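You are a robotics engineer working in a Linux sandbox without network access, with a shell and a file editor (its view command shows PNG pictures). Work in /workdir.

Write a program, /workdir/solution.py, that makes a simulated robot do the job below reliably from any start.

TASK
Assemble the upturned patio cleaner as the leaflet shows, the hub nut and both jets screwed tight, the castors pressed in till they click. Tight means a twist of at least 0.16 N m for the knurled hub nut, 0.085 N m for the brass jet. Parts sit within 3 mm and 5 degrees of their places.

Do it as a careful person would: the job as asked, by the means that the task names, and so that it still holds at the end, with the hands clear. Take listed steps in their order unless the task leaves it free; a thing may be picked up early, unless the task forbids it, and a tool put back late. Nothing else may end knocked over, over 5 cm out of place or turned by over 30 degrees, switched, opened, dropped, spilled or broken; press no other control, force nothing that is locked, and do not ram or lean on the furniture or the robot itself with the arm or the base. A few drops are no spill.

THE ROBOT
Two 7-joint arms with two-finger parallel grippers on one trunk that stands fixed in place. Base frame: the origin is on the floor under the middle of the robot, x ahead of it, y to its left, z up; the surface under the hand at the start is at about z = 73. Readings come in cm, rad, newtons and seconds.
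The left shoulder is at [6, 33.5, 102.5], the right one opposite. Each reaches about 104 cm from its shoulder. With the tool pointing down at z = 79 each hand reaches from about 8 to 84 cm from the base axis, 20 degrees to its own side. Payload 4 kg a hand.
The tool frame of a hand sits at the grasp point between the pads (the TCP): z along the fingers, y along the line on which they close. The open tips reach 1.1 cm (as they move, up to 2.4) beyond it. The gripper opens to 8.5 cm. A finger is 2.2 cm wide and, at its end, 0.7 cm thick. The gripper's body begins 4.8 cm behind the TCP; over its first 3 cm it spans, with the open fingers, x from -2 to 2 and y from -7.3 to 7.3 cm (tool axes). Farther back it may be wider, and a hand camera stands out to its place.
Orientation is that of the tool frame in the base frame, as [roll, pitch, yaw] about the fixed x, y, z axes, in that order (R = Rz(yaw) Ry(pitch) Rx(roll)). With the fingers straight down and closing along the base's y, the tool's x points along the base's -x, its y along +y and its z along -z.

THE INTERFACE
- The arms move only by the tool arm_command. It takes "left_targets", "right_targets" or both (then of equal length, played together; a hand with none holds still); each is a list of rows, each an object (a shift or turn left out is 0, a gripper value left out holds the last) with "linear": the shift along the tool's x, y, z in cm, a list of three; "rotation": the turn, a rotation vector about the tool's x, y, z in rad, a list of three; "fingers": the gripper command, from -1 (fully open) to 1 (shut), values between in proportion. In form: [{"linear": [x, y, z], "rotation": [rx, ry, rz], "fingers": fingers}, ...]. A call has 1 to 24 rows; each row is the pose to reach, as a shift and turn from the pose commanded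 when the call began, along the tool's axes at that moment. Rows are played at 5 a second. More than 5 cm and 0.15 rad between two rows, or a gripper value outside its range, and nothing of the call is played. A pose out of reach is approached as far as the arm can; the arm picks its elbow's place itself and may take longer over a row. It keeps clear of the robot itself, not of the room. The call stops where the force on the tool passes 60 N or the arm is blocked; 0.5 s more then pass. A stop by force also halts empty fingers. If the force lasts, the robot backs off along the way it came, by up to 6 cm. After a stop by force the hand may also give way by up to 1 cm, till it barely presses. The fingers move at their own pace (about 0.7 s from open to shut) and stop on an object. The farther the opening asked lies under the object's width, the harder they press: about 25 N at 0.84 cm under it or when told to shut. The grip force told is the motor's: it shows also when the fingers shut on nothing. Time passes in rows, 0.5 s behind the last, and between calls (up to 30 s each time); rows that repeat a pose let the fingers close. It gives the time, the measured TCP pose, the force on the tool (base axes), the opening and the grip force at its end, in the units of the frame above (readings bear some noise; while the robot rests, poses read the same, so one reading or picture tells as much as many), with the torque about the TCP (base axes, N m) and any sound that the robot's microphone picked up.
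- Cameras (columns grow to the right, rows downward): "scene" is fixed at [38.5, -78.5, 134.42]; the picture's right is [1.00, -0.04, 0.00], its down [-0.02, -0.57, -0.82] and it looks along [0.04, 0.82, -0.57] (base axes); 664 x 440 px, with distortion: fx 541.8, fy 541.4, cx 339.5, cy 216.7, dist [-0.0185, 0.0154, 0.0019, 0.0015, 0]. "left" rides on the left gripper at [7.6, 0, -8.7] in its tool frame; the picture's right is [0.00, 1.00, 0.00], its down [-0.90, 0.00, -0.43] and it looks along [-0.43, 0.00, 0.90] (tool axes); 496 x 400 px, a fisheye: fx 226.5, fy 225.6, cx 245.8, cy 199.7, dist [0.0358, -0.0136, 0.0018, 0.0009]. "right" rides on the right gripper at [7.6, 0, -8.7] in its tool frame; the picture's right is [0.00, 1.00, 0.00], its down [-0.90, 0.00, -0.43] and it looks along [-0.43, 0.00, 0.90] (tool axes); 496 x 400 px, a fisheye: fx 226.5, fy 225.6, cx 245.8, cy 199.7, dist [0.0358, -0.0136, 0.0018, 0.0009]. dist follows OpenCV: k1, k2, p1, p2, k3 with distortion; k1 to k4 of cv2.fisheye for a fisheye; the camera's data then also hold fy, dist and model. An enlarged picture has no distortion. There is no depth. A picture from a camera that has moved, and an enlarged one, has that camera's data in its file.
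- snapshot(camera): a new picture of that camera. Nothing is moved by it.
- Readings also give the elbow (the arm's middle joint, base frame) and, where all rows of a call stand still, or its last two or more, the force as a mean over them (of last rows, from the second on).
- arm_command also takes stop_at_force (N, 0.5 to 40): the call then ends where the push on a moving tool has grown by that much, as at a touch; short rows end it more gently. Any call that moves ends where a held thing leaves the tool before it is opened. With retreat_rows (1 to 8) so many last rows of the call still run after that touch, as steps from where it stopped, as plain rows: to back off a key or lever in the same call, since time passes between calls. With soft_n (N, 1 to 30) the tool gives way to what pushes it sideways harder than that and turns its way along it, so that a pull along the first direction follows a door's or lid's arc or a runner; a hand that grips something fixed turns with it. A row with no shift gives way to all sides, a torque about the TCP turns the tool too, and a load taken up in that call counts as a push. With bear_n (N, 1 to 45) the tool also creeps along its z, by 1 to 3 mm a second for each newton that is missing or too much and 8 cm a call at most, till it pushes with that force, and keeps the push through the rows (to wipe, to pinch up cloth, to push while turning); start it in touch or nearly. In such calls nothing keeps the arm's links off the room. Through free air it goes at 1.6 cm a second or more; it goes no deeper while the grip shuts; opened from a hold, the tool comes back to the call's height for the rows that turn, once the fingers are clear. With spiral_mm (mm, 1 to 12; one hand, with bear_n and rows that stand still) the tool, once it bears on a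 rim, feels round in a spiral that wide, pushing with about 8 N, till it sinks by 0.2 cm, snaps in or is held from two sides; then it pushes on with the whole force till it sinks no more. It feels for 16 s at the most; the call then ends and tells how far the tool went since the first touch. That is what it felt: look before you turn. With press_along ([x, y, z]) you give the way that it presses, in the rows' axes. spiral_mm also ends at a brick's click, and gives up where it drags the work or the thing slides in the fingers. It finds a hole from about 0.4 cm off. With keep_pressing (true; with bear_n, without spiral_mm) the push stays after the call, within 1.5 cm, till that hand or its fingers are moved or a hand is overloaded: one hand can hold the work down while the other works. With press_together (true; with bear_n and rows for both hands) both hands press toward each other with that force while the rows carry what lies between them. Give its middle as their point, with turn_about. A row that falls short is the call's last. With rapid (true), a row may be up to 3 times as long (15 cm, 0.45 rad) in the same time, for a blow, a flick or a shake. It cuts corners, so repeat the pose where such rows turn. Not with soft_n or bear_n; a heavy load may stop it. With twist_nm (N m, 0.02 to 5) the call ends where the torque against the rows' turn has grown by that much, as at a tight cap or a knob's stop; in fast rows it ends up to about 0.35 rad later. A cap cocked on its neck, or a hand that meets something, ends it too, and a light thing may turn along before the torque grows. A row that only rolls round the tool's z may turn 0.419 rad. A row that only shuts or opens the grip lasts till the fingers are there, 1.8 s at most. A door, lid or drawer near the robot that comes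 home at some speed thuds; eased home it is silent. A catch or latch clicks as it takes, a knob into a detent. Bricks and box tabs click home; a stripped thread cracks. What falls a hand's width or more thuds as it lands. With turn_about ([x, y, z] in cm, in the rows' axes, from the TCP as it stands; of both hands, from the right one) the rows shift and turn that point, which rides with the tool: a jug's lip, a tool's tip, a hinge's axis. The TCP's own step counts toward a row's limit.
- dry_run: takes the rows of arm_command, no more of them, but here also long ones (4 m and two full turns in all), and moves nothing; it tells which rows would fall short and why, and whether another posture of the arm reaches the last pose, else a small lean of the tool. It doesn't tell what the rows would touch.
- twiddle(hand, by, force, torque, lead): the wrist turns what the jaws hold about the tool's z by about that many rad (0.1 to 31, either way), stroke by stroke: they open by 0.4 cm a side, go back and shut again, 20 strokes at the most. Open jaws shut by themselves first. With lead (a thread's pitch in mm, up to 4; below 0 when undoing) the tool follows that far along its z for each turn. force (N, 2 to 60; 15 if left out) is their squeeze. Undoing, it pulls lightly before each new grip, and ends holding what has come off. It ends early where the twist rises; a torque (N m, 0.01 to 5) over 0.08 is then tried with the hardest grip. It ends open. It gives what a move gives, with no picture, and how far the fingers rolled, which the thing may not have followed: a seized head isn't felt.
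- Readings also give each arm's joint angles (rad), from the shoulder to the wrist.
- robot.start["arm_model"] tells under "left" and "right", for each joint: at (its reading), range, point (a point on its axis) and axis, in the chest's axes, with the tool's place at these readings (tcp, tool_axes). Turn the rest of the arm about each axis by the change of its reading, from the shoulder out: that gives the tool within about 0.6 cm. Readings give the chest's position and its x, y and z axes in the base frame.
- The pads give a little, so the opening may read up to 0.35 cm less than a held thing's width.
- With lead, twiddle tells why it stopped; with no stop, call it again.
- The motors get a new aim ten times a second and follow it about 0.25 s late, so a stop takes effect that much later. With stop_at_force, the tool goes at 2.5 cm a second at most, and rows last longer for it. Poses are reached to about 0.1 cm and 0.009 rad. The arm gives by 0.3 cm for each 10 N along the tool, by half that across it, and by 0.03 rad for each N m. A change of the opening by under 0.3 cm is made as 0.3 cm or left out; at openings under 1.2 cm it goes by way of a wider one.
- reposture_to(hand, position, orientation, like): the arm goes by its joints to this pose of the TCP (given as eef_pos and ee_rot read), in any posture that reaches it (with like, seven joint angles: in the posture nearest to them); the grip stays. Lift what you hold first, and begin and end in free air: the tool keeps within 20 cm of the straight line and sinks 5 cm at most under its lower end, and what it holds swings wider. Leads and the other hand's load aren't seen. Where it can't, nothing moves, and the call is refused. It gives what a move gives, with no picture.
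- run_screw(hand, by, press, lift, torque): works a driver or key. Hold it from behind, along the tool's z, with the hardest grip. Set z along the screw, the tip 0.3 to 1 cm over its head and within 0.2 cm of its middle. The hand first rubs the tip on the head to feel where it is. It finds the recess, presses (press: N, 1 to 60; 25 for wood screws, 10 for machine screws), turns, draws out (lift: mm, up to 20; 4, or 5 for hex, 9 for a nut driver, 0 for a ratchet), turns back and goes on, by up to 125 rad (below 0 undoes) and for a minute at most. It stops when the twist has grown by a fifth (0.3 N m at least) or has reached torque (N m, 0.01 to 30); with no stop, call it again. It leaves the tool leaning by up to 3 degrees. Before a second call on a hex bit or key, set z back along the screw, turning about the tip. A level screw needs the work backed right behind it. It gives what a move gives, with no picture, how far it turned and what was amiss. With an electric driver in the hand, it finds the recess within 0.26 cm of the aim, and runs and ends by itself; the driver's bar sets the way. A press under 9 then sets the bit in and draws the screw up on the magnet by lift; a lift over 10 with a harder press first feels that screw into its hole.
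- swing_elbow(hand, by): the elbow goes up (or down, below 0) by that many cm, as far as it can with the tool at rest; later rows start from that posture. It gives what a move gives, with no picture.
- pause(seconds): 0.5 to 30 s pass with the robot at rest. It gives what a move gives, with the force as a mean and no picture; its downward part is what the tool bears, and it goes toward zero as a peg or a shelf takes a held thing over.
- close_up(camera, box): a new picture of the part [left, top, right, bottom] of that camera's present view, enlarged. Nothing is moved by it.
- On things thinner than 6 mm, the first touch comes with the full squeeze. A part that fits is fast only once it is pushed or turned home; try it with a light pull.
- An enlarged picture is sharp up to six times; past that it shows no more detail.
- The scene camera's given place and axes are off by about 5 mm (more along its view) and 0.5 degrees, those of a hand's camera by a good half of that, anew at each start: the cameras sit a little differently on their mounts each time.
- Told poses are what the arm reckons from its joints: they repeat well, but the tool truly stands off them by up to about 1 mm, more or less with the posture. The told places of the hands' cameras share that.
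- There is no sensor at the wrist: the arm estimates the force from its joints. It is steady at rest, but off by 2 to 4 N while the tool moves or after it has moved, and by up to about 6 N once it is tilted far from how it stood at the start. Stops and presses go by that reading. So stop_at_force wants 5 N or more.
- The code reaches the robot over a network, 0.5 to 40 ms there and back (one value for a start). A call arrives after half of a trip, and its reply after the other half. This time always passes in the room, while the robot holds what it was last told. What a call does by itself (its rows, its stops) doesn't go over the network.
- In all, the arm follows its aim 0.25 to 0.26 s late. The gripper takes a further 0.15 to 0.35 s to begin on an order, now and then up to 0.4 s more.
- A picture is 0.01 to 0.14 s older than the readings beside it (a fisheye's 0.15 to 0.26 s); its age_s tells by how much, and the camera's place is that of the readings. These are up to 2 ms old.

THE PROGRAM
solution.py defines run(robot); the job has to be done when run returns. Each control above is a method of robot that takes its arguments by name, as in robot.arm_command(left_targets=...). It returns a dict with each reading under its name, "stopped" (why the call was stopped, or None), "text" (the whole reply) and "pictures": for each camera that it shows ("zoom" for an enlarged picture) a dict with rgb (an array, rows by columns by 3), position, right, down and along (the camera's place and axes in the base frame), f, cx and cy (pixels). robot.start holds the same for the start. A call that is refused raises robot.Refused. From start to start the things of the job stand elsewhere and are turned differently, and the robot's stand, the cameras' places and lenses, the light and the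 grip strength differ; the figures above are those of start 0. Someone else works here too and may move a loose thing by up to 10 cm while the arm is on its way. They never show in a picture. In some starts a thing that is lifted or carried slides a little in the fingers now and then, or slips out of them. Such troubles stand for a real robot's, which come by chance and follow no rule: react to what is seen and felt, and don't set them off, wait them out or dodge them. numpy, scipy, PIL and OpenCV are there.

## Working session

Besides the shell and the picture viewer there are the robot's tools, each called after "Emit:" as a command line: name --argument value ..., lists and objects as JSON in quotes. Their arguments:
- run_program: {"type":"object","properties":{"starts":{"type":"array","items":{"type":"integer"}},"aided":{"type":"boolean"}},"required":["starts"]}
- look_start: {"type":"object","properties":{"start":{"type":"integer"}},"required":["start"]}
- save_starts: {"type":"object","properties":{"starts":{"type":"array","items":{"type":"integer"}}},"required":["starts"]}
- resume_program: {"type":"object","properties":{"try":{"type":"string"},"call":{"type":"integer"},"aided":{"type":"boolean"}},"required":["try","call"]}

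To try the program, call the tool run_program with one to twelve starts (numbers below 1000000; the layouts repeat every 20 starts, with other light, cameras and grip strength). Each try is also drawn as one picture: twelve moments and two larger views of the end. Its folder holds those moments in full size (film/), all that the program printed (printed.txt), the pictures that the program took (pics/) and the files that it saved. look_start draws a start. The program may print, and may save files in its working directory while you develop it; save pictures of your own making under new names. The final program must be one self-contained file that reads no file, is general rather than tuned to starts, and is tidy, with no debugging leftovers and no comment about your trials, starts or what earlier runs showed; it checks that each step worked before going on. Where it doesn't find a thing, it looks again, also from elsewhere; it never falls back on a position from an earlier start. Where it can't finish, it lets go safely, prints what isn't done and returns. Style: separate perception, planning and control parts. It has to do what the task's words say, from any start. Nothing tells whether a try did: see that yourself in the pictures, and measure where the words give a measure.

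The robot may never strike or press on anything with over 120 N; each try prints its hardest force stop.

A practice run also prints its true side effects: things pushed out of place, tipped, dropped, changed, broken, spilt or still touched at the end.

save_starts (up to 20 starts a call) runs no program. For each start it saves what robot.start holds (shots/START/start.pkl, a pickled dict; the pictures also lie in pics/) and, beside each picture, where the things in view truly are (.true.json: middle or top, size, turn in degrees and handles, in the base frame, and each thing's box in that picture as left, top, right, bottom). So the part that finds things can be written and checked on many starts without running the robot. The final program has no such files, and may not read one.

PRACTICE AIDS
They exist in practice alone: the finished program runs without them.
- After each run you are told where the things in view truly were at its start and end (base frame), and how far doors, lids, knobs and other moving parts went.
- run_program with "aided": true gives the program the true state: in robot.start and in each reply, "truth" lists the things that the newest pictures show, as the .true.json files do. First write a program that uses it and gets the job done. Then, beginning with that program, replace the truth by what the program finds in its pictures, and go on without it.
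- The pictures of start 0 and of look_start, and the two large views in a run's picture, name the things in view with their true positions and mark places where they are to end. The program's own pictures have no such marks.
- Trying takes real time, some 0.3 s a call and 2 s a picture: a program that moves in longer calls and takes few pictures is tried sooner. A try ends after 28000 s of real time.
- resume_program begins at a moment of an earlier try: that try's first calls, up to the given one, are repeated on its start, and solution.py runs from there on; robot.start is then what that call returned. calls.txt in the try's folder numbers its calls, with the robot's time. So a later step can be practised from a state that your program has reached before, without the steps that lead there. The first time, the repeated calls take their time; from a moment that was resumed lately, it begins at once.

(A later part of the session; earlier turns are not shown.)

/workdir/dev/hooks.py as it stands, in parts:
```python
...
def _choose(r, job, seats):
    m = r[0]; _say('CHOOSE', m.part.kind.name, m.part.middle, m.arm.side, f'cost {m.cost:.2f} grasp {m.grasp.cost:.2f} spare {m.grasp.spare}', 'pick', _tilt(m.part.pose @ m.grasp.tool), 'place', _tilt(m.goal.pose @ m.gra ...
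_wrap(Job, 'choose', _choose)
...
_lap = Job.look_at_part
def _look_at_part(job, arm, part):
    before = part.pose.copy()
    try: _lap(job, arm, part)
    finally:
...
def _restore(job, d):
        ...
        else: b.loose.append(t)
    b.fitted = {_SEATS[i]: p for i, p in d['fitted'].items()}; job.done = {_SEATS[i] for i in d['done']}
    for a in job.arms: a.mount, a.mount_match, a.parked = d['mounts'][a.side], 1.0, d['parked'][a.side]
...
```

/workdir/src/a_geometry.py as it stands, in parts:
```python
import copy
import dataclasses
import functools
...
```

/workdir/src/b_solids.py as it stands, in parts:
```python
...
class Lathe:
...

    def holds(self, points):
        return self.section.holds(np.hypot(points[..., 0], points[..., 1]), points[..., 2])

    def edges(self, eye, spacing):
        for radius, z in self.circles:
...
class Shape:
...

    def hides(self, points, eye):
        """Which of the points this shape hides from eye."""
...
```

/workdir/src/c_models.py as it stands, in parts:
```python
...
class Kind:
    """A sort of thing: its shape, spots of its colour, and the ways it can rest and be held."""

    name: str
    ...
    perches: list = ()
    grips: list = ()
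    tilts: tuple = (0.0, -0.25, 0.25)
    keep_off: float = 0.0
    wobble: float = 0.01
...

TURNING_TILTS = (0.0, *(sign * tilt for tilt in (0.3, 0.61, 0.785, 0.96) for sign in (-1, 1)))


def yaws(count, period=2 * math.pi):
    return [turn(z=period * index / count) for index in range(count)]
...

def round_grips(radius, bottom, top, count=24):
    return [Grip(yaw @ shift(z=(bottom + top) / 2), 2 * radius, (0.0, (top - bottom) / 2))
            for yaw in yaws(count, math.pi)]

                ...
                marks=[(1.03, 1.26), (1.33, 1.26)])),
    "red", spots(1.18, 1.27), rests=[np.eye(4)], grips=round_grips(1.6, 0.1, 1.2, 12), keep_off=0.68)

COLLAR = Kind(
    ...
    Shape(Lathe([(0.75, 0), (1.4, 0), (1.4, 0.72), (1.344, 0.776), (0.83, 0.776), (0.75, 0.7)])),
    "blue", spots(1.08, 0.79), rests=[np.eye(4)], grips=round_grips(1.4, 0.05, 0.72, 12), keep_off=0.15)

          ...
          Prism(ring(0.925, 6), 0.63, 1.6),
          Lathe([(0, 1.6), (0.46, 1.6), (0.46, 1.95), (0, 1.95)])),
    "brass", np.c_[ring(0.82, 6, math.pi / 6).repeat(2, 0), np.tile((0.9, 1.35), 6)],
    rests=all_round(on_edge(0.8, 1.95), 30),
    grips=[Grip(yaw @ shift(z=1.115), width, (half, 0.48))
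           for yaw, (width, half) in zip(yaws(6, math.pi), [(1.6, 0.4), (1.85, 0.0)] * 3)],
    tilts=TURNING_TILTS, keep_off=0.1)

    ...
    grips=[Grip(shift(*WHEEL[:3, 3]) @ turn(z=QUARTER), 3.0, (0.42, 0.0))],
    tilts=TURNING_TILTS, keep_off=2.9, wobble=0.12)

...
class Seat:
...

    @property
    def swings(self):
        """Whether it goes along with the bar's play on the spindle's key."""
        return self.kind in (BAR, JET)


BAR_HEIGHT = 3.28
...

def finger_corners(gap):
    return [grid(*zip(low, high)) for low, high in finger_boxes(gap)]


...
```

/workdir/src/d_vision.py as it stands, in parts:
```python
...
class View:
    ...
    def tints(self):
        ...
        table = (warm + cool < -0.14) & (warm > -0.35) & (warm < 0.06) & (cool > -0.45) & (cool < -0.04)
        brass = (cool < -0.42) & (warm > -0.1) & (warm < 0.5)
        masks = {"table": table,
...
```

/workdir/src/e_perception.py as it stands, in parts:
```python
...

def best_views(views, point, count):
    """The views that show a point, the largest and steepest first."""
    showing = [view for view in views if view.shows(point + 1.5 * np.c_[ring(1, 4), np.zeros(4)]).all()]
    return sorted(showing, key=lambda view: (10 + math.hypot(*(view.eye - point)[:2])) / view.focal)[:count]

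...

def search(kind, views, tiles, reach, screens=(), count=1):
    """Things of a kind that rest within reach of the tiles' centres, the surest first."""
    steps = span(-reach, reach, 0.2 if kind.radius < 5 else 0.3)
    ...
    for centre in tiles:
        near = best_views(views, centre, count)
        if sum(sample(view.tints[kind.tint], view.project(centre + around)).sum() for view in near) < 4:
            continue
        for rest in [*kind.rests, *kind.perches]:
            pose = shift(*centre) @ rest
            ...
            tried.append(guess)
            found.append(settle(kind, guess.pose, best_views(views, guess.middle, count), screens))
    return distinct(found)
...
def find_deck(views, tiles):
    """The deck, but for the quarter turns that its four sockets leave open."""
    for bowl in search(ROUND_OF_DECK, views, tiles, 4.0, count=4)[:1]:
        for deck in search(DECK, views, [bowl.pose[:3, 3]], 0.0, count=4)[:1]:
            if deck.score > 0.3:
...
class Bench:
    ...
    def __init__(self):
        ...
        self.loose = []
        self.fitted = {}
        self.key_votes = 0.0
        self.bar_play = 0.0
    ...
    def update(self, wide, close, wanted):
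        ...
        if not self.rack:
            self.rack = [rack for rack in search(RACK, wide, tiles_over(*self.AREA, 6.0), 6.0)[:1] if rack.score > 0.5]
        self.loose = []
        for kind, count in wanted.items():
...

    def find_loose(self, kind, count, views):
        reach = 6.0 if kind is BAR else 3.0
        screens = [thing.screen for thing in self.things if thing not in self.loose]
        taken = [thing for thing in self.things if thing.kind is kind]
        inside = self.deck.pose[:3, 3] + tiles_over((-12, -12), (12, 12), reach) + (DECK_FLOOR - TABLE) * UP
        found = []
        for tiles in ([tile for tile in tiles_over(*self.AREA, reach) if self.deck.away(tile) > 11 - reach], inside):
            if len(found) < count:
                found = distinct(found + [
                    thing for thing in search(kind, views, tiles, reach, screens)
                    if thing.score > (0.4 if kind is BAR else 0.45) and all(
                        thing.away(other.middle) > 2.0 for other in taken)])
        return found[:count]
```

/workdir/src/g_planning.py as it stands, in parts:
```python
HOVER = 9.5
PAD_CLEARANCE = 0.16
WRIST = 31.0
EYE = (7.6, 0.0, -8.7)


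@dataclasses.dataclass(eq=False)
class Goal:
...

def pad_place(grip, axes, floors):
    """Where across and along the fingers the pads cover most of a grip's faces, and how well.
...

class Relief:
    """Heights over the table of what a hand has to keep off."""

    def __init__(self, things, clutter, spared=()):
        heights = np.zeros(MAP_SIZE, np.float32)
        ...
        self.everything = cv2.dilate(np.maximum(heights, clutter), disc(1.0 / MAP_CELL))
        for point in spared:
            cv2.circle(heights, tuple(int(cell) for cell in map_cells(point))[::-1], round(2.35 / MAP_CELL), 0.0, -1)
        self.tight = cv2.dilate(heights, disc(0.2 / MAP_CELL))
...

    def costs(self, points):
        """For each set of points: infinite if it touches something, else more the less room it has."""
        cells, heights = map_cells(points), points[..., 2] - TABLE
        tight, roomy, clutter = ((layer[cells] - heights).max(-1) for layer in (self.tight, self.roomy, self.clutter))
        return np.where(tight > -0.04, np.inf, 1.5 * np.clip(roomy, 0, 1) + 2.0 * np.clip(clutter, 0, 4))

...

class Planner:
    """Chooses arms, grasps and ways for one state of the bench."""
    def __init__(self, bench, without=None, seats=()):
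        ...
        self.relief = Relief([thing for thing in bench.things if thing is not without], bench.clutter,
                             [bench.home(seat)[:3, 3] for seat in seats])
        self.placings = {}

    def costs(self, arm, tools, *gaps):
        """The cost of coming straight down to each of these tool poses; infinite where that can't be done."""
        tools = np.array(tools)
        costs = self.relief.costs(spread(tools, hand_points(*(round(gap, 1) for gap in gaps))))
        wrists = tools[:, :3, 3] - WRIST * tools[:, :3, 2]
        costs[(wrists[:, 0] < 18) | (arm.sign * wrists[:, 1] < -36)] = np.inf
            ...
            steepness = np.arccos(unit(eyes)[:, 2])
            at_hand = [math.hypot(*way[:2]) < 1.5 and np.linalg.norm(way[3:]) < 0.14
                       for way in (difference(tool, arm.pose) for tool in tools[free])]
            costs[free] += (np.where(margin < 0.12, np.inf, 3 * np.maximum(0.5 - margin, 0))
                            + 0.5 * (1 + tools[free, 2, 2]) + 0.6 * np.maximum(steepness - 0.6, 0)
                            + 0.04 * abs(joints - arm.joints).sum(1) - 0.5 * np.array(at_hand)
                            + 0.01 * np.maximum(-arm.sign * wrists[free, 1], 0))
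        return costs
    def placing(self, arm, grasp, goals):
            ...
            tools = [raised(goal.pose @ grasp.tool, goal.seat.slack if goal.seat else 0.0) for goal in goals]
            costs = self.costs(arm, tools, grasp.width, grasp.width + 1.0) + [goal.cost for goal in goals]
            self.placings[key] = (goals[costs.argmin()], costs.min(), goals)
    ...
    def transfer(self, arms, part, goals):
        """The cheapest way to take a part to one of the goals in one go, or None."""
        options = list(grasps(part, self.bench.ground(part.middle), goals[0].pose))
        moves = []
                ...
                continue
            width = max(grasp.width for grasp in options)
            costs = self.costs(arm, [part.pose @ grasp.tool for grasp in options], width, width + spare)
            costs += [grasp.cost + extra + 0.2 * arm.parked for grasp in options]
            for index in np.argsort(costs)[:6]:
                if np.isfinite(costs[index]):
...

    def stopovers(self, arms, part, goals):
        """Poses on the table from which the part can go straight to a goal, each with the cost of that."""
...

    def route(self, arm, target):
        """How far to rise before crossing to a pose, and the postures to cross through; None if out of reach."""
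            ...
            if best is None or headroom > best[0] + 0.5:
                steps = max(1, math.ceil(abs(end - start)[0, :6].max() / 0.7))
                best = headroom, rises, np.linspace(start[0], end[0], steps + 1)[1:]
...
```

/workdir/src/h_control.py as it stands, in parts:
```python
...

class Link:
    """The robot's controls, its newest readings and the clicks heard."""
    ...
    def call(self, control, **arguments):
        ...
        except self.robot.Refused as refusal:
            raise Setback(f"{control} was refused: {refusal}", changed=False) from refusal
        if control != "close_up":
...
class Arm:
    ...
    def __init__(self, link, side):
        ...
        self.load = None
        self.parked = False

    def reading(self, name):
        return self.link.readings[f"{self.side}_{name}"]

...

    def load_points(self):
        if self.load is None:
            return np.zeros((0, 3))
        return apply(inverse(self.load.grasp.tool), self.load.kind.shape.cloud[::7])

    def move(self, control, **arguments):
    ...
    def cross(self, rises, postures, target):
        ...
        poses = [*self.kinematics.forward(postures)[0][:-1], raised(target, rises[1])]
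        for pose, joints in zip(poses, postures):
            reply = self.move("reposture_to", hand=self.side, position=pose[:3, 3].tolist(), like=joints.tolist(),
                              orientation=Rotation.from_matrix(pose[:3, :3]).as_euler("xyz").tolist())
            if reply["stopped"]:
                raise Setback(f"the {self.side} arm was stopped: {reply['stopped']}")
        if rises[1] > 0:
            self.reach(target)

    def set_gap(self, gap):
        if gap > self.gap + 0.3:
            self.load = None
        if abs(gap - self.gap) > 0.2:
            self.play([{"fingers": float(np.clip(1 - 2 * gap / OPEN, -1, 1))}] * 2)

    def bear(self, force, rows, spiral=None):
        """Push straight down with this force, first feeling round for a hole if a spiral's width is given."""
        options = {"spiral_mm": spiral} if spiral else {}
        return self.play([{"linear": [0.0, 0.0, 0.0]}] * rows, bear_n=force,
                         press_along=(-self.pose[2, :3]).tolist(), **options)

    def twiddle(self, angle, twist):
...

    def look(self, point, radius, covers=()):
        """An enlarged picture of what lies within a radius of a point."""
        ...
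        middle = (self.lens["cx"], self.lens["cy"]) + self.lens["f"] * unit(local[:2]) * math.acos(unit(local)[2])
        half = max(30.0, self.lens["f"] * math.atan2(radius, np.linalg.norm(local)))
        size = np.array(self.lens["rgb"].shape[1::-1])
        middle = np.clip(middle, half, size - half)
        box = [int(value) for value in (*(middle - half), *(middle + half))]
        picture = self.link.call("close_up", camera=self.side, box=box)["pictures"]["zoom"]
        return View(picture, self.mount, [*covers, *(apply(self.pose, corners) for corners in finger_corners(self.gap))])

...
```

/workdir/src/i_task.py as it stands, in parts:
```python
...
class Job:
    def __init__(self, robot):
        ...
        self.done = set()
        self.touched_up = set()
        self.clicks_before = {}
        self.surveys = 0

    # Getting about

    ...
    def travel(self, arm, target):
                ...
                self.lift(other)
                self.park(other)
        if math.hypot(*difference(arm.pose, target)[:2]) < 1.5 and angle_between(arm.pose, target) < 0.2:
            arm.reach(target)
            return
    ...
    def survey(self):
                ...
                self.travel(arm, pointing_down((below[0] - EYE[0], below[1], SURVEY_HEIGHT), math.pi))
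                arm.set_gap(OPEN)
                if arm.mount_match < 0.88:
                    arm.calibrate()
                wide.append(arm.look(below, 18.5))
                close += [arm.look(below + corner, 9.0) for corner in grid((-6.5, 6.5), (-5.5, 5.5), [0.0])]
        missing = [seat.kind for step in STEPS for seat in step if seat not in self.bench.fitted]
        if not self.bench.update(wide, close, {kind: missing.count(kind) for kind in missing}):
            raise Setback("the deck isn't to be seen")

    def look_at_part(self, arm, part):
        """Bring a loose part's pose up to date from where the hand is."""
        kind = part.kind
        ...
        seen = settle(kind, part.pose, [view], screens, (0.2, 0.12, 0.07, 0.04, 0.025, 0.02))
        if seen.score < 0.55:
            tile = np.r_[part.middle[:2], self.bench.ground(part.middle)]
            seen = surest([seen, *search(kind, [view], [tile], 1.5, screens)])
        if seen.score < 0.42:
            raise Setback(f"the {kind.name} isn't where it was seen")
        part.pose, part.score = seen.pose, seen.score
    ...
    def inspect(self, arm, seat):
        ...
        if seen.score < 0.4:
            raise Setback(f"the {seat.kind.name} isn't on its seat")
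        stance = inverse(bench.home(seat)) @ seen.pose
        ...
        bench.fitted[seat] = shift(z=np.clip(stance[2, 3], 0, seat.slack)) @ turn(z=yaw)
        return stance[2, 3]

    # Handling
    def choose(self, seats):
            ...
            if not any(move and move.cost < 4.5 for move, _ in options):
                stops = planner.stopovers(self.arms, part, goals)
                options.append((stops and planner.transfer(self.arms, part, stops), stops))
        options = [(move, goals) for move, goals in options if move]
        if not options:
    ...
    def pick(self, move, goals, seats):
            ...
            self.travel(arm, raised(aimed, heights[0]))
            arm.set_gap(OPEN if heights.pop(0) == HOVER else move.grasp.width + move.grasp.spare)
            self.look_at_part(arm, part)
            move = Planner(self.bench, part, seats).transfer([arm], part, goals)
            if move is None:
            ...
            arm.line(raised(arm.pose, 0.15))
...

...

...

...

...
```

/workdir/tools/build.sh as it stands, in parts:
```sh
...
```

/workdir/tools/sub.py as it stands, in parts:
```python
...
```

```bash
cd /workdir; cp -r src /tmp/src_bak1; python3 - <<'E'
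import sys; sys.path.insert(0,'tools')
from sub import sub
sub('c',
'''    """A sort of thing: its shape, spots of its colour, and the ways it can rest and be held."""
''','''    """A sort of thing: its shape, spots of its colour, and the ways it can be held.

    rests are its usual poses on the table, perches those in the rack, and falls those it may drop into.
    The pads stay keep_off above its lowest face as it is fitted.
    """
''',
'''    grips: list = ()
    tilts: tuple = (0.0, -0.25, 0.25)
''','''    falls: list = ()
    grips: list = ()
''',
'''TURNING_TILTS = (0.0, *(sign * tilt for tilt in (0.3, 0.61, 0.785, 0.96) for sign in (-1, 1)))


''','',
'''rests=[np.eye(4)], grips=round_grips(1.6, 0.1, 1.2, 12), keep_off=0.68)''',
'''rests=[np.eye(4)], falls=all_round(on_edge(1.6, 1.26), 24),
    grips=round_grips(1.6, 0.1, 1.2), keep_off=0.68)''',
'''rests=[np.eye(4)], grips=round_grips(1.4, 0.05, 0.72, 12), keep_off=0.15)''',
'''rests=[np.eye(4)], falls=all_round(on_edge(1.4, 0.776), 24),
    grips=round_grips(1.4, 0.05, 0.72), keep_off=0.15)''',
'def round_grips(radius, bottom, top, count=24):','def round_grips(radius, bottom, top):',
'for yaw in yaws(count, math.pi)]','for yaw in yaws(12, math.pi)]',
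'''rests=[np.eye(4)],
    grips=round_grips(1.39, 0.05, 1.25, 12), tilts=(0.0,), keep_off=0.3)''',
'''rests=[np.eye(4)], falls=[upside_down(1.47), *all_round(on_edge(1.38, 1.47), 24)],
    grips=round_grips(1.39, 0.05, 1.25), keep_off=0.3)''',
'Lathe([(0, 1.6), (0.46, 1.6), (0.46, 1.95), (0, 1.95)])),','Lathe([(0, 1.6), (0.68, 1.69), (0.46, 1.69), (0.46, 1.95), (0, 1.95)])),',
'''"brass", np.c_[ring(0.82, 6, math.pi / 6).repeat(2, 0), np.tile((0.9, 1.35), 6)],
    rests=all_round(on_edge(0.8, 1.95), 30),''',
'''"brass", np.r_[np.c_[ring(0.82, 6, math.pi / 6).repeat(2, 0), np.tile((0.9, 1.35), 6)],
                   np.c_[ring(0.3, 4), np.full(4, 1.96)]],
    rests=all_round(on_edge(0.8, 1.95), 30),
    falls=[yaw @ rest for rest in (np.eye(4), upside_down(1.95)) for yaw in yaws(4, math.pi / 3)],''',
'''    tilts=TURNING_TILTS, keep_off=0.1)''','''    keep_off=-0.05)''',
'''    tilts=TURNING_TILTS, keep_off=2.9, wobble=0.12)''','''    keep_off=2.9, wobble=0.12)''',
)
sub('d','(warm > -0.1) & (warm < 0.5)','(warm > -0.1) & (warm < 0.65)')

sub('g',
'PAD_CLEARANCE = 0.16','PAD_CLEARANCE = 0.09',
'''EYE = (7.6, 0.0, -8.7)
''','''EYE = (7.6, 0.0, -8.7)
LEANING_TILTS = (0.0, -0.25, 0.25, -0.5, 0.5)
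TURNING_TILTS = (0.0, -0.3, 0.3, -0.61, 0.61, -0.785, 0.785, -0.96, 0.96)
''')
s=open('src/g_planning.py').read()
a=s.index('def pad_place'); b=s.index('class Relief')
s=s[:a]+'''def likeness(pose, other):
    """The cosine of the angle that a part is tipped through between two poses."""
    return float(np.dot(pose[2, :3], other[2, :3]))


def deepest(axes, offsets, width, floors):
    """For pads shifted across the tool by each offset: how far their tips may reach along it.

    axes is the tool's frame in the part's; floors lists poses of the part, each with a height to stay above.
    """
    depths = np.full(len(offsets), np.inf)
    for pose, floor in floors:
        across, closing, along, height = (pose @ axes)[2]
        room = height + across * offsets - abs(across) * PAD_HALF_WIDTH - abs(closing) * (width / 2 + 1.0) - floor
        depths = np.minimum(depths, room / max(-along, 0.01))
    return depths


def pad_place(grip, axes, floors):
    """Where across and along the fingers the pads cover most of a grip's faces, and how well."""
    offsets = span(-1.0, 1.0, 0.05)
    places = np.c_[offsets, 0 * offsets, np.minimum(deepest(axes, offsets, grip.width, floors), 1.6)]
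    half_x, half_z = grip.patch
    faces = apply(inverse(axes) @ grip.place, grid(np.linspace(-half_x, half_x, 5), [0.0],
                                                   np.linspace(-half_z, half_z, 5)))
    inside = np.minimum(PAD_HALF_WIDTH - abs(faces[:, 0] - places[:, :1]), places[:, 2:] - faces[:, 2])
    cover = np.clip(inside + 0.1, 0, 0.7).mean(1) / 0.7 - 0.03 * abs(offsets)
    return places[cover.argmax()], cover.max()


def firm_grasps(part, goal, floors):
    """The ways to hold a part by its kind's grips, as it lies and in the goal's attitude."""
    turning = likeness(part.pose, goal) < 0.9
    for grip, side in itertools.product(part.kind.grips, (1, -1)):
        across = side * (part.pose @ grip.place)[:3, 1]
        if max(abs(across[2]), abs((goal @ grip.place)[2, 1])) > (0.4 if len(part.kind.grips) == 1 else 0.15):
            continue
        down = unit(across * across[2] - UP)
        upright = frame(apply(part.pose, grip.place[:3, 3]), np.c_[np.cross(across, down), across, down])
        for tilt in TURNING_TILTS if turning else LEANING_TILTS:
            axes = inverse(part.pose) @ upright @ turn(y=tilt)
            if (goal @ axes)[2, 2] < -0.5:
                place, cover = pad_place(grip, axes, floors)
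                if cover > 0.15:
                    yield Grasp(axes @ shift(*place) @ shift(z=-tip_depth(grip.width)), grip.width,
                                2 * (1 - cover) + 2 * (not turning) * tilt ** 2)


def makeshift_grasps(part, goal, floors):
    """The ways to pinch a part between any two opposite spots, good for carrying it to a better place."""
    cloud = part.kind.shape.cloud
    cloud = cloud[::len(cloud) // 2500 + 1]
    for yaw, tilt in itertools.product(np.arange(12) * math.pi / 12, (0.0, -0.3, 0.3, -0.6, 0.6)):
        axes = inverse(part.pose) @ pointing_down(part.middle, yaw) @ turn(y=tilt)
        if (goal @ axes)[2, 2] > -0.5:
            continue
        x, y, z = apply(inverse(axes), cloud).T
        offsets = span(x.min(), x.max(), max(0.3, np.ptp(x) / 14))
        for offset, depth in zip(offsets, np.minimum(deepest(axes, offsets, 3.0, floors), z.min() + 3.3)):
            inside = np.minimum(PAD_HALF_WIDTH - abs(x - offset), depth - z)
            between = np.flatnonzero(inside > -0.25)
            if len(between) < 10:
                continue
            low, high = y[between].min(), y[between].max()
            touches = [between[abs(y[between] - side) < 0.05] for side in (low, high)]
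            hold = min(np.percentile(inside[touch], 60) for touch in touches)
            skew = math.dist(*((x[touch].mean(), z[touch].mean()) for touch in touches)) / (high - low + 0.01)
            if hold > 0.3 and skew < 0.3 and 0.7 < high - low < 6.2:
                tool = axes @ shift(offset, (low + high) / 2, depth - tip_depth(high - low))
                cost = 0.8 + 2 * max(0.7 - hold, 0) + 3 * skew + 0.1 * abs(offset) + tilt ** 2
                yield from (Grasp(tool @ side, high - low, cost) for side in yaws(2))


def grasps(part, ground, goal):
    """The ways to hold a part that keep the pads clear where it lies and at the goal."""
    floors = [(part.pose, ground + PAD_CLEARANCE), (goal.pose, TABLE + PAD_CLEARANCE)]
    if goal.seat:
        return list(firm_grasps(part, goal.pose, [*floors, (np.eye(4), part.kind.keep_off)]))
    return [*firm_grasps(part, goal.pose, floors), *makeshift_grasps(part, goal.pose, floors)]


def resting_poses(part):
    """The poses to lay a part down in: usual ones, or half way there, or failing that as it lies."""
    kind = part.kind
    best = max(likeness(rest, part.pose) for rest in kind.rests)
    poses = [rest for rest in kind.rests if likeness(rest, part.pose) > best - 1e-6]
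    if best < -0.5:
        poses = [fall for fall in kind.falls if abs(likeness(fall, part.pose)) < 0.3]
    if poses:
        yield poses[::math.ceil(len(poses) / 8)]
    if best < 0.9:
        level_with = frame(part.pose[:3, 3] - part.middle, part.pose)
        yield all_round(raised(level_with, -apply(level_with, kind.shape.cloud)[:, 2].min()), 8)


'''+s[b:]
open('src/g_planning.py','w').write(s)
sub('g',
'''    def __init__(self, things, clutter, spared=()):''','''    def __init__(self, things, clutter, spared=()):''',
'''        for point in spared:
            cv2.circle(heights, tuple(int(cell) for cell in map_cells(point))[::-1], round(2.35 / MAP_CELL), 0.0, -1)''',
'''        for point, radius in spared:
            cv2.circle(heights, tuple(int(cell) for cell in map_cells(point))[::-1], round(radius / MAP_CELL), 0.0, -1)''',
'''    def costs(self, points):
        """For each set of points: infinite if it touches something, else more the less room it has."""
        cells, heights = map_cells(points), points[..., 2] - TABLE
        tight, roomy, clutter = ((layer[cells] - heights).max(-1) for layer in (self.tight, self.roomy, self.clutter))
        return np.where(tight > -0.04, np.inf, 1.5 * np.clip(roomy, 0, 1) + 2.0 * np.clip(clutter, 0, 4))''',
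'''    def cost(self, points):
        """Infinite if these points touch something, else more the less room they have."""
        cells, heights = map_cells(points), points[:, 2] - TABLE
        tight, roomy, clutter = ((layer[cells] - heights).max() for layer in (self.tight, self.roomy, self.clutter))
        return math.inf if tight > -0.02 else 1.5 * min(max(roomy, 0), 1) + 2.0 * min(max(clutter, 0), 4)''',
'''[bench.home(seat)[:3, 3] for seat in seats])''','''[(bench.home(seat)[:3, 3], 1.3 if seat.kind is JET else 2.35) for seat in seats])''',
'''    def costs(self, arm, tools, *gaps):
        """The cost of coming straight down to each of these tool poses; infinite where that can't be done."""
        tools = np.array(tools)
        costs = self.relief.costs(spread(tools, hand_points(*(round(gap, 1) for gap in gaps))))
''','''    def costs(self, arm, tools, widths, spare=0.0):
        """The cost of coming straight down to each of these tool poses; infinite where that can't be done."""
        tools = np.array(tools)
        costs = np.array([self.relief.cost(apply(tool, hand_points(round(width, 1), round(width + spare, 1))))
                          for tool, width in zip(tools, np.broadcast_to(widths, len(tools)))])
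''',
'''            at_hand = [math.hypot(*way[:2]) < 1.5 and np.linalg.norm(way[3:]) < 0.14
                       for way in (difference(tool, arm.pose) for tool in tools[free])]
''','''            mishaps = sum(in_line(tools[free], pose) for pose in arm.mishaps)
''',
'''- 0.5 * np.array(at_hand)
''','''- 0.5 * in_line(tools[free], arm.pose)
''',
'''+ 0.01 * np.maximum(-arm.sign * wrists[free, 1], 0))''','''+ 0.01 * np.maximum(-arm.sign * wrists[free, 1], 0) + 1.0 * mishaps)''',
'''class Planner:''','''def in_line(tools, pose):
    """Which of the tool poses lie about straight above or below this one."""
    cosines = ((tools[:, :3, :3] * pose[:3, :3]).sum((1, 2)) - 1) / 2
    return (np.hypot(*(tools[:, :2, 3] - pose[:2, 3]).T) < 1.5) & (cosines > math.cos(0.14))


class Planner:''',
'''self.costs(arm, tools, grasp.width, grasp.width + 1.0)''','''self.costs(arm, tools, grasp.width, 1.0)''',
'''options = list(grasps(part, self.bench.ground(part.middle), goals[0].pose))''','''options = grasps(part, self.bench.ground(part.middle), goals[0])''',
'''            width = max(grasp.width for grasp in options)
            costs = self.costs(arm, [part.pose @ grasp.tool for grasp in options], width, width + spare)
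''','''            costs = self.costs(arm, [part.pose @ grasp.tool for grasp in options],
                               [grasp.width for grasp in options], spare)
''')
s=open('src/g_planning.py').read()
a=s.index('    def stopovers'); b=s.index('    def route')
s=s[:a]+'''    def detour(self, arms, part, goals):
        """The cheapest way to put a part where it can better be taken to the goals from, with its choice of stops."""
        for poses in resting_poses(part):
            stops = []
            for spot in self.free_spots(part.kind, part.middle):
                for pose in poses:
                    onward = self.transfer(arms, Thing(part.kind, shift(*spot) @ pose), goals)
                    stops.append(Goal(shift(*spot) @ pose, cost=onward.cost if onward else DEAD_END))
                if sum(stop.cost < DEAD_END for stop in stops) >= 6:
                    break
            move = self.transfer(arms, part, stops) if stops else None
            if move:
                return move, stops
        return None, []

'''+s[b:]
s=s.replace("WRIST = 31.0\n","WRIST = 31.0\nDEAD_END = 12.0\n")
s=s.replace("steps = max(1, math.ceil(abs(end - start)[0, :6].max() / 0.7))","steps = max(1, math.ceil((abs(end - start)[0] / (0.7, 0.7, 0.7, 0.7, 0.7, 0.7, 1.7)).max()))")
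open('src/g_planning.py','w').write(s)
E
grep -n "hand_points\|\.costs(\|come_over(" src/*.py
```

```text
src/c_models.py:215:def hand_points(*gaps):
src/g_planning.py:197:        costs = np.array([self.relief.cost(apply(tool, hand_points(round(width, 1), round(width + spare, 1))))
src/g_planning.py:220:            costs = self.costs(arm, tools, grasp.width, 1.0) + [goal.cost for goal in goals]
src/g_planning.py:231:            costs = self.costs(arm, [part.pose @ grasp.tool for grasp in options],
src/g_planning.py:270:        points = np.vstack([hand_points(round(arm.gap, 1)), arm.load_points()])
src/i_task.py:38:        points = np.vstack([hand_points(round(arm.gap, 1)), arm.load_points()])
src/i_task.py:51:        points = np.vstack([hand_points(round(arm.gap, 1)), arm.load_points()])
src/i_task.py:248:    def come_over(self, seat, tools, *gaps):
src/i_task.py:251:        costs = np.array([planner.costs(arm, tools, *gaps) + arm.parked for arm in self.arms])
src/i_task.py:268:            arm, _ = self.come_over(seat, tools(), width, width + 1.2)
src/i_task.py:298:            arm, side = self.come_over(seat, [tool(0.0), tool(math.pi)], width + 1.2)
src/i_task.py:320:        arm, index = self.come_over(seat, [raised(tool(yaw), 0.2) for yaw in angles], 0.0)
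src/i_task.py:346:            arm, index = self.come_over(seat, [raised(tool, 1.5) for tool in tools()], 3.2)
```

```bash
cd /workdir; python3 - <<'E'
import sys; sys.path.insert(0,'tools')
from sub import sub
sub('h',
'''class Link:''','''class Refusal(Setback):
    """The robot refused a call, and nothing moved."""


class Link:''',
'raise Setback(f"{control} was refused','raise Refusal(f"{control} was refused',
'''        self.parked = False

    def reading''','''        self.parked = False
        self.mishaps = []

    def reading''',
'''    def load_points(self):
        if self.load is None:
            return np.zeros((0, 3))
        return apply(inverse(self.load.grasp.tool), self.load.kind.shape.cloud[::7])
''','''    @property
    def bulk(self):
        """Points on the hand and its load, in the tool's frame."""
        load = [apply(inverse(self.load.grasp.tool), self.load.kind.shape.cloud[::7])] if self.load else []
        return np.vstack([hand_points(round(self.gap, 1)), *load])
''',
'''        for pose, joints in zip(poses, postures):
            reply = self.move("reposture_to", hand=self.side, position=pose[:3, 3].tolist(), like=joints.tolist(),
                              orientation=Rotation.from_matrix(pose[:3, :3]).as_euler("xyz").tolist())
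            if reply["stopped"]:
                raise Setback(f"the {self.side} arm was stopped: {reply['stopped']}")
        if rises[1] > 0:
            self.reach(target)
''','''        for pose, joints in zip(poses, postures):
            self.reposture(pose, joints)
        if rises[1] > 0:
            self.reach(target)

    def reposture(self, pose, joints, splits=2):
        """Go to a pose by the joints, in shorter steps if the robot finds no way."""
        try:
            reply = self.move("reposture_to", hand=self.side, position=pose[:3, 3].tolist(), like=joints.tolist(),
                              orientation=Rotation.from_matrix(pose[:3, :3]).as_euler("xyz").tolist())
        except Refusal:
            if not splits:
                raise
            half_way = (self.joints + joints) / 2
            self.reposture(self.kinematics.forward(half_way[None])[0][0], half_way, splits - 1)
            self.reposture(pose, joints, splits - 1)
            return
        if reply["stopped"]:
            raise Setback(f"the {self.side} arm was stopped: {reply['stopped']}")
''',
'''    def look(self, point, radius, covers=()):''','''    def look(self, point, radius):''',
'''        half = max(30.0, self.lens["f"] * math.atan2(radius, np.linalg.norm(local)))
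        size = np.array(self.lens["rgb"].shape[1::-1])
''','''        size = np.array(self.lens["rgb"].shape[1::-1])
        half = np.clip(self.lens["f"] * math.atan2(radius, np.linalg.norm(local)), 30.0, size.min() / 2 - 1)
''',
'''[*covers, *(apply(self.pose, corners) for corners in finger_corners(self.gap))])''','''[apply(self.pose, corners) for corners in hand_corners(self.gap)])''')
sub('c','''def finger_corners(gap):
    return [grid(*zip(low, high)) for low, high in finger_boxes(gap)]
''','''def hand_corners(gap):
    """The corners of the boxes round what the hand's camera sees of the hand."""
    return [grid(*zip(low, high)) for low, high in (*finger_boxes(gap), HAND_BOXES[0])]
''')
sub('g','''        points = np.vstack([hand_points(round(arm.gap, 1)), arm.load_points()])
        best = None''','''        points, best = arm.bulk, None''')
sub('i',
'''        points = np.vstack([hand_points(round(arm.gap, 1)), arm.load_points()])
        arm.rise(TABLE + HOVER - apply(arm.pose, points)[:, 2].min())''','''        arm.rise(TABLE + HOVER - apply(arm.pose, arm.bulk)[:, 2].min())''',
'''        points = np.vstack([hand_points(round(arm.gap, 1)), arm.load_points()])
        spare = max(0.0, TABLE + HOVER - apply(target, points)[:, 2].min())''','''        spare = max(0.0, TABLE + HOVER - apply(target, arm.bulk)[:, 2].min())''',
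'''                self.park(other)
''','''                self.park(other)
        self.errand = arm, target
''',
'''        self.surveys = 0
''','''        self.surveys = 0
        self.errand = None
''',
'''        if seen.score < 0.55:
            tile''','''        if seen.score < 0.62:
            tile''',
'''        if seen.score < 0.42:
            raise''','''        if seen.score < 0.5:
            self.bench.mirages.append(part)
            raise''',
'''                stops = planner.stopovers(self.arms, part, goals)
                options.append((stops and planner.transfer(self.arms, part, stops), stops))
''','''                options.append(planner.detour(self.arms, part, goals))
''',
'''        grasp = dataclasses.replace(move.grasp, tool=inverse(part.pose) @ arm.pose)
''','''        centred = arm.pose @ shift(y=(inverse(arm.pose) @ tool)[1, 3])
        grasp = dataclasses.replace(move.grasp, tool=inverse(part.pose) @ centred)
''',
'''        grasp.tool = shift(*grasp.tool[:3, 1] * np.dot(
            part.kind.grips[0].place[:3, 3] - grasp.tool[:3, 3], grasp.tool[:3, 1])) @ grasp.tool
''','',
'''        self.bench.loose.append(arm.held)
        self.let_go(arm)''','''        self.bench.loose.append(Thing(arm.load.kind, pose))
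        self.let_go(arm)''',
'''    def come_over(self, seat, tools, *gaps):''','''    def come_over(self, seat, tools, gap, spare=0.0):''',
'planner.costs(arm, tools, *gaps)','planner.costs(arm, tools, gap, spare)',
'self.come_over(seat, tools(), width, width + 1.2)','self.come_over(seat, tools(), width, 1.2)',
'''                    setbacks, upset''','''                    if self.errand:
                        self.errand[0].mishaps.append(self.errand[1])
                    setbacks, upset''',
'''                    stale = upset = False
''','''                    stale = upset = False
                    self.errand = None
''')
sub('e','''        self.fitted = {}
''','''        self.mirages = []
        self.fitted = {}
''')
E
cat > /tmp/t.py <<'E'
import sys; sys.path.insert(0,'/workdir/tools')
from pl import *
for run,n,step in [('017_start0',900,5),('017_start1',990,5),('017_start6',891,5),('017_start8',863,5),('017_start7',362,4),('016_start3',562,2),('016_start5',1055,5)]:
    J=job(run,n); seats=[s for s in STEPS[step] if s not in J.bench.fitted]; t=time.time()
    try:
        m,g=J.choose(seats); print(run,m.part.kind.name,m.part.middle,m.arm.side,f'cost {m.cost:.2f} w {m.grasp.width:.2f} g {m.grasp.cost:.2f} sp {m.grasp.spare}',tl(m.part.pose@m.grasp.tool),'->',tl(m.goal.pose@m.grasp.tool),m.goal.pose[:3,3],m.goal.seat is not None, round(time.time()-t,1))
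    except Setback as e: print(run,e,[(p.kind.name,p.middle) for p in J.bench.loose])
E
python3 /tmp/t.py
```

```text
017_start0 castor [ 59.48 -17.28  73.98] right cost 3.69 w 5.95 g 1.02 sp 1.4 tilt 0u yaw 0 -> tilt 3u yaw 169 [63.93 -6.19 74.07] False 2.2
017_start1 castor [59.19 -9.2  73.94] right cost 4.65 w 5.95 g 1.06 sp 1.4 tilt 17d yaw -15 -> tilt 5d yaw 60 [ 61.6  -19.4   74.07] False 1.2
017_start6 castor [68.63  5.36 73.97] left cost 4.09 w 4.50 g 1.07 sp 1.4 tilt 0u yaw -165 -> tilt 1u yaw 11 [64.93 30.81 74.07] False 1.3
017_start8 castor [ 44.98 -19.84  73.94] right cost 5.61 w 5.96 g 1.00 sp 1.4 tilt 17u yaw 90 -> tilt 17u yaw 13 [ 61.6  -34.9   74.07] False 1.1
017_start7 brass jet [ 26.01 -26.42  73.8 ] right cost 3.23 w 1.85 g 1.18 sp 1.4 tilt 45u yaw 103 -> tilt 45d yaw -178 [52.33  1.28 76.76] True 0.1
016_start3 spray bar [51.81 18.33 73.59] left cost 5.66 w 1.94 g 1.82 sp 0.7 tilt 0d yaw -165 -> tilt 0d yaw -143 [52. 26. 73.] False 1.4
016_start5 castor [54.04 -3.49 73.98] right cost 6.81 w 3.70 g 2.21 sp 0.7 tilt 17u yaw 90 -> tilt 18u yaw 27 [ 59.6  -19.4   74.07] False 1.2
```

```bash
cd /workdir; python3 - <<'E'
import sys; sys.path.insert(0,'tools')
from sub import sub
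sub('a','import copy\n','import contextlib\nimport copy\n')
sub('e',
'''def best_views(views, point, count):''','''def best_views(views, point, count, skip=0):''',
'''/ view.focal)[:count]''','''/ view.focal)[skip:][:count]''',
'''def search(kind, views, tiles, reach, screens=(), count=1):
    """Things of a kind that rest within reach of the tiles' centres, the surest first."""''',
'''def search(kind, poses, views, tiles, reach, screens=(), count=1, skip=0):
    """Things of a kind that rest in one of these poses within reach of the tiles' centres, the surest first."""''',
'''        near = best_views(views, centre, count)''','''        near = best_views(views, centre, count, skip)''',
'''        for rest in [*kind.rests, *kind.perches]:''','''        for rest in poses:''',
'best_views(views, guess.middle, count), screens))','best_views(views, guess.middle, count, skip), screens))',
'search(ROUND_OF_DECK, views,','search(ROUND_OF_DECK, ROUND_OF_DECK.rests, views,',
'search(DECK, views,','search(DECK, DECK.rests, views,',
'''            self.rack = [rack for rack in search(RACK, wide, tiles_over(*self.AREA, 6.0), 6.0)[:1] if rack.score > 0.5]
''','''            racks = search(RACK, RACK.rests, wide, tiles_over(*self.AREA, 6.0), 6.0)
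            self.rack = [rack for rack in racks[:1] if rack.score > 0.5]
''')
s=open('src/e_perception.py').read()
a=s.index('    def find_loose')
s=s[:a]+'''    def find_loose(self, kind, count, views):
        """Up to so many loose parts of a kind, looked for in ever less likely places and poses."""
        reach = 6.0 if kind is BAR else 3.0
        screens = [thing.screen for thing in self.things if thing not in self.loose]
        table = [tile for tile in tiles_over(*self.AREA, reach) if self.deck.away(tile) > 11 - reach]
        inside = list(self.deck.pose[:3, 3] + tiles_over((-12, -12), (12, 12), reach) + (DECK_FLOOR - TABLE) * UP)
        usual = [*kind.rests, *kind.perches]
        found = []
        for tiles, poses, skip in ((table, usual, 0), (inside, usual, 0), (table + inside, kind.falls, 0),
                                   (table + inside, usual, 1), (table + inside, usual, 2)):
            if sum(thing.score > 0.55 for thing in found) >= count:
                break
            for thing in search(kind, poses, views, tiles, reach, screens, skip=skip):
                if thing.score > 0.42 and self.may_lie(thing):
                    thing.score *= 0.5 ** sum(mirage.kind is kind and mirage.away(thing.middle) < 1.5
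                                              for mirage in self.mirages)
                    found = distinct([*found, thing])
        return [thing for thing in found[:count] if thing.score > 0.2]

    def may_lie(self, part):
        """Whether a loose part can be there: on what it seems to rest on, and not within another thing."""
        cloud = apply(part.pose, part.kind.shape.cloud[::5])
        if abs(cloud[:, 2].min() - self.ground(part.middle)) > 0.3:
            return False
        for other in self.things:
            if other.away(part.middle) < other.kind.radius + part.kind.radius and not (
                    other.kind is RACK and lean(part.pose) < 0.3 and part.kind is CASTOR):
                if other.kind.shape.holds(apply(inverse(other.pose), cloud)).mean() > 0.12:
                    return False
        return not any(seat.kind is part.kind and part.away(apply(self.home(seat), part.kind.middle)) < 1.5
                       and lean(part.pose) < 0.3 for step in STEPS for seat in step)
'''
open('src/e_perception.py','w').write(s)
sub('b','''    def hides(self''','''    def holds(self, points):
        return np.any([solid.holds(apply(inverse(solid.place), points)) for solid in self.solids], 0)

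    def hides(self''')
sub('h','''class Link:''','''class Missing(Setback):
    """A seat is empty."""


class Link:''')
sub('i',
'''                arm.set_gap(OPEN)
                if arm.mount_match < 0.88:
                    arm.calibrate()
                wide.append(arm.look(below, 18.5))
                close += [arm.look(below + corner, 9.0) for corner in grid((-6.5, 6.5), (-5.5, 5.5), [0.0])]
        missing = [seat.kind for step in STEPS for seat in step if seat not in self.bench.fitted]
''','''                if not arm.load:
                    arm.set_gap(OPEN)
                    if arm.mount_match < 0.88:
                        arm.calibrate()
                wide.append(arm.look(below, 18.5))
                close += [arm.look(below + corner, 9.0) for corner in grid((-6.5, 6.5), (-5.5, 5.5), [0.0])]
                for view in wide[-1:] + close[-4:] if arm.load else ():
                    view.paint(view.clear, apply(arm.held.pose, arm.load.kind.shape.cloud[::7]), 0, 0.4)
        missing = [seat.kind for step in STEPS for seat in step if seat not in self.bench.fitted]
        for arm in self.arms:
            if arm.load:
                missing.remove(arm.load.kind)
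        self.searched.clear()
''',
'''        self.touched_up = set()
''','''        self.seen = set()
        self.searched = set()
        self.touched_up = set()
''',
'''    def look_at_part(self, arm, part):
        """Bring a loose part's pose up to date from where the hand is."""''','''    def look_at_part(self, arm, part, afresh):
        """Bring a loose part's pose up to date from where the hand is; afresh, all its poses are weighed anew."""''',
'''        if seen.score < 0.62:
            tile = np.r_[part.middle[:2], self.bench.ground(part.middle)]
            seen = surest([seen, *search(kind, [view], [tile], 1.5, screens)])
''','''        if afresh or seen.score < 0.6:
            tile = np.r_[part.middle[:2], self.bench.ground(part.middle)]
            for rival in search(kind, [*kind.rests, *kind.perches, *kind.falls], [view], [tile], 1.5, screens)[:1]:
                seen = rival if rival.score > seen.score + 0.03 else seen
''',
'''            arm.set_gap(OPEN if heights.pop(0) == HOVER else move.grasp.width + move.grasp.spare)
            self.look_at_part(arm, part)
''','''            high = heights.pop(0) == HOVER
            arm.set_gap(OPEN if high else move.grasp.width + move.grasp.spare)
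            self.look_at_part(arm, part, afresh=high)
''',
'''            raise Setback(f"the {seat.kind.name} isn't on its seat")''','''            raise Missing(f"the {seat.kind.name} isn't on its seat")''',
'''        return stance[2, 3]
''','''        self.seen.add(seat)
        return stance[2, 3]

    def visit(self, seat):
        """Go and inspect a seat."""
        over = self.bench.home(seat)[:3, 3] + (seat.kind.radius if seat.kind is CASTOR else 0.0) * UP + 6.0 * UP
        arm, _ = self.come_over(seat, [pointing_down(over, index * math.pi / 6) for index in range(12)], 4.0)
        arm.set_gap(4.0)
        self.inspect(arm, seat)

    def look_for_strays(self, seats):
        """Where parts are missing from the table, look whether one stands on a seat; tells whether one does."""
        for seat in seats:
            if seat not in self.searched and sum(part.kind is seat.kind and part.score > 0.5
                                                 for part in self.bench.loose) < len(seats):
                self.searched.add(seat)
                self.seen.discard(seat)
                self.clicks_before.setdefault(seat, self.link.clicks)
                self.bench.fitted[seat] = np.eye(4)
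                with contextlib.suppress(Missing):
                    self.visit(seat)
                    return True
        return False
''',
'''        self.travel(arm, raised(pose @ arm.load.grasp.tool, 2.0))
        arm.line(raised(pose @ arm.load.grasp.tool, -0.05), 0.2, touch=6.0)
''','''        tool = pose @ arm.load.grasp.tool
        self.travel(arm, raised(tool, HOVER))
        if not any(arm.line(raised(tool, height), touch=8.0) for height in (3.0, 1.5)):
            arm.line(raised(tool, -0.05), 0.2, touch=6.0)
''',
'''        self.clicks_before[seat] = self.link.clicks
''','''        self.clicks_before[seat] = self.link.clicks
        self.seen.discard(seat)
''',
'''            seats = [seat for seat in step if seat not in self.done]
''','''            seats = [seat for seat in step if seat not in self.done]
            if self.look_for_strays(seats):
                return
''',
'''        seat = started[0]
''','''        seat = started[0]
        if seat not in self.seen:
            self.visit(seat)
''')
s=open('src/i_task.py').read()
a=s.index('    def free_hands'); b=s.index('    def finish')
s=s[:a]+'''    def raise_hands(self):
        """Let go of what a hand has no hold on, and rise clear of the table."""
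        for arm in self.arms:
            if not arm.load and arm.pose[2, 3] < TABLE + HOVER and arm.gap > 0.5:
                arm.set_gap(arm.gap + 0.6)
            self.lift(arm)

    def empty_hands(self):
        for arm in self.arms:
            if arm.load:
                kind = arm.load.kind
                spots = Planner(self.bench).free_spots(kind, arm.load.origin[:3, 3])
                goals = [Goal(shift(*spot) @ rest) for spot in spots[:3] for rest in kind.rests[::3]]
                self.lay_down(arm, goals or [Goal(arm.load.origin)])

    def work(self):
        """Take the steps in their order, recovering from setbacks while there is hope."""
        upset = False
        for step in STEPS:
            setbacks = 0
            for _ in range(8 * len(step) + SETBACKS_ALLOWED):
                if self.done.issuperset(step) or setbacks > SETBACKS_ALLOWED:
                    break
                try:
                    if upset:
                        self.raise_hands()
                    if self.stale:
                        self.survey()
                    self.empty_hands()
                    upset, self.errand = False, None
                    self.advance(step)
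                except Setback as setback:
                    print(f"Setback: {setback}")
                    if self.errand:
                        self.errand[0].mishaps.append(self.errand[1])
                    setbacks, upset = setbacks + 1, True
                    self.stale |= setback.changed
            if not self.done.issuperset(step):
                return

'''+s[b:]
s=s.replace("for tidy in (self.free_hands, *(","for tidy in (self.raise_hands, self.empty_hands, self.raise_hands,\n                     *(")
s=s.replace('''            raise Setback("the deck isn't to be seen")
''','''            raise Setback("the deck isn't to be seen")
        self.stale = False
''').replace('''        self.errand = None

    # Getting''','''        self.stale = True
        self.errand = None

    # Getting''')
open('src/i_task.py','w').write(s)
sub('dev/hooks.py','def _look_at_part(job, arm, part):','def _look_at_part(job, arm, part, afresh):','try: _lap(job, arm, part)','try: _lap(job, arm, part, afresh)',
"job.done = {_SEATS[i] for i in d['done']}","job.done = {_SEATS[i] for i in d['done']}; job.stale = False; job.seen = set(b.fitted); job.clicks_before = {s: 0 for s in b.fitted}; job.surveys = 1",
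"f'cost {m.cost:.2f} grasp {m.grasp.cost:.2f}","f'cost {m.cost:.2f} w{m.grasp.width:.2f} grasp {m.grasp.cost:.2f}")
sub('tools/res.py','job.work(False)','job.work()')
E
cat > tools/sv.py <<'E'
# offline survey on the pictures of a run: sv.py RUN N
import sys; sys.path.insert(0,'/workdir/tools')
from pl import *
import json,cv2
def views(run,lo,hi,mounts):
    out=[]
    for f in sorted(glob.glob(f'/workdir/runs/{run}/pics/*_zoom.json'),key=lambda f:int(f.split('/')[-1].split('_')[0])):
        n=int(f.split('/')[-1].split('_')[0])
        if lo<=n<=hi:
            j=json.load(open(f)); j['rgb']=cv2.imread(f[:-5]+'.png')[:,:,::-1]; out.append((n,j))
    return out
def survey_views(run,n,J):
    vs=[(k,j) for k,j in views(run,n-90,n,None) if j['position'][2]>105 and j['along'][2]<-0.85]
    groups={}
    for k,j in vs: groups.setdefault(tuple(np.round(j['position'],0)),[]).append(j)
    gs=[g[-5:] for g in groups.values() if len(g)>=5][-8:]
    wide,close=[],[]
    for g in gs:
        arm=J.arms[0] if g[0]['position'][1]>1 else J.arms[1]
        tool=pointing_down(np.array(g[0]['position'])-(7.6,0,8.7),math.pi)
        V=[View(j,arm.mount,[apply(tool,c) for c in hand_corners(8.5)]) for j in g]; wide.append(V[0]); close+=V[1:]
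    return wide,close
if __name__=='__main__':
  for a in sys.argv[1:]:
    run,n=a.split(':'); n=int(n); J=job(run,n); b=J.bench; wide,close=survey_views(run,n,J); t=time.time()
    old=list(b.loose); missing=[s.kind for st in STEPS for s in st if s not in b.fitted]
    b.update(wide,close,{k:missing.count(k) for k in missing})
    print(a,len(wide),f'{time.time()-t:.0f}s deck {b.deck.score:.2f}',' '.join(f"{p.kind.name.split()[-1]} {p.score:.2f}"+('' if any(o.kind is p.kind and o.away(p.middle)<.5 for o in old) else f' NEW{p.middle}') for p in b.loose), 'LOST',[(o.kind.name,o.middle,round(o.score,2)) for o in old if not any(o.kind is p.kind and o.away(p.middle)<.5 for p in b.loose)])
E
ls runs/017_start7/bench* runs/017_start2/bench* runs/017_start1/bench*; python3 tools/sv.py 017_start9:64 017_start1:64 017_start7:64
```

```text
runs/017_start1/bench396.pkl
runs/017_start1/bench625.pkl
runs/017_start1/bench65.pkl
runs/017_start1/bench770.pkl
runs/017_start1/bench917.pkl
runs/017_start1/bench976.pkl
runs/017_start2/bench150.pkl
runs/017_start2/bench411.pkl
runs/017_start2/bench559.pkl
runs/017_start2/bench628.pkl
runs/017_start2/bench66.pkl
runs/017_start2/bench687.pkl
runs/017_start7/bench305.pkl
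runs/017_start7/bench422.pkl
runs/017_start7/bench481.pkl
runs/017_start7/bench540.pkl
runs/017_start7/bench66.pkl
017_start9:64 7 43s deck 0.76 bearing 0.74 collar 0.76 bar 0.64 nut 0.82 jet 0.59 jet 0.59 castor 0.74 castor 0.68 castor 0.68 castor 0.68 LOST []
017_start1:64 7 50s deck 0.78 bearing 0.72 collar 0.79 bar 0.59 nut 0.70 jet 0.63 jet 0.53 castor 0.77 castor 0.75 castor 0.67 castor 0.66 LOST []
017_start7:64 6 58s deck 0.76 bearing 0.76 collar 0.81 bar 0.59 nut 0.86 jet 0.51 jet 0.49 NEW[ 41.01 -28.76  73.8 ] castor 0.68 castor 0.68 castor 0.66 castor 0.66 LOST [('brass jet', array([ 33.28, -13.48,  73.8 ]), np.float64(0.55))]
```

```bash
cd /workdir; ls runs/017_start7/pics | sed -n 7,16p; ls runs/017_start7/pics | tail -3; python3 - <<'E'
import json,glob
for f in sorted(glob.glob('runs/017_start7/pics/0[0-6]*_zoom.json'))[:50:3]:
    j=json.load(open(f)); print(f[-14:],[round(x,1) for x in j['position']],[round(x,2) for x in j['along']],round(j['f']))
E
```

```text
010_zoom.json
010_zoom.png
011_zoom.json
011_zoom.png
012_zoom.json
012_zoom.png
013_zoom.json
013_zoom.png
014_zoom.json
014_zoom.png
581_zoom.png
582_zoom.json
582_zoom.png
/010_zoom.json [35.0, 31.0, 106.6] [-0.43, -0.0, -0.9] 962
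/013_zoom.json [35.0, 31.0, 106.6] [-0.43, -0.0, -0.9] 841
/016_zoom.json [35.0, 31.0, 106.6] [-0.43, -0.0, -0.9] 544
/021_zoom.json [59.0, 31.0, 106.6] [-0.43, -0.0, -0.9] 837
/027_zoom.json [59.0, 11.0, 106.7] [-0.43, 0.0, -0.9] 323
/030_zoom.json [59.0, 11.0, 106.7] [-0.43, 0.0, -0.9] 552
/035_zoom.json [35.1, 11.0, 106.6] [-0.43, -0.0, -0.9] 832
/038_zoom.json [35.1, 11.0, 106.6] [-0.43, -0.0, -0.9] 550
/047_zoom.json [35.0, -28.1, 106.7] [-0.43, 0.0, -0.9] 328
/050_zoom.json [35.0, -28.1, 106.7] [-0.43, 0.0, -0.9] 557
/055_zoom.json [59.0, -28.0, 106.7] [-0.43, 0.0, -0.9] 840
/058_zoom.json [59.0, -28.0, 106.7] [-0.43, 0.0, -0.9] 564
/064_zoom.json [59.0, -9.0, 106.7] [-0.43, -0.0, -0.9] 840
/069_zoom.json [35.1, -9.1, 106.7] [-0.43, 0.0, -0.9] 328
```

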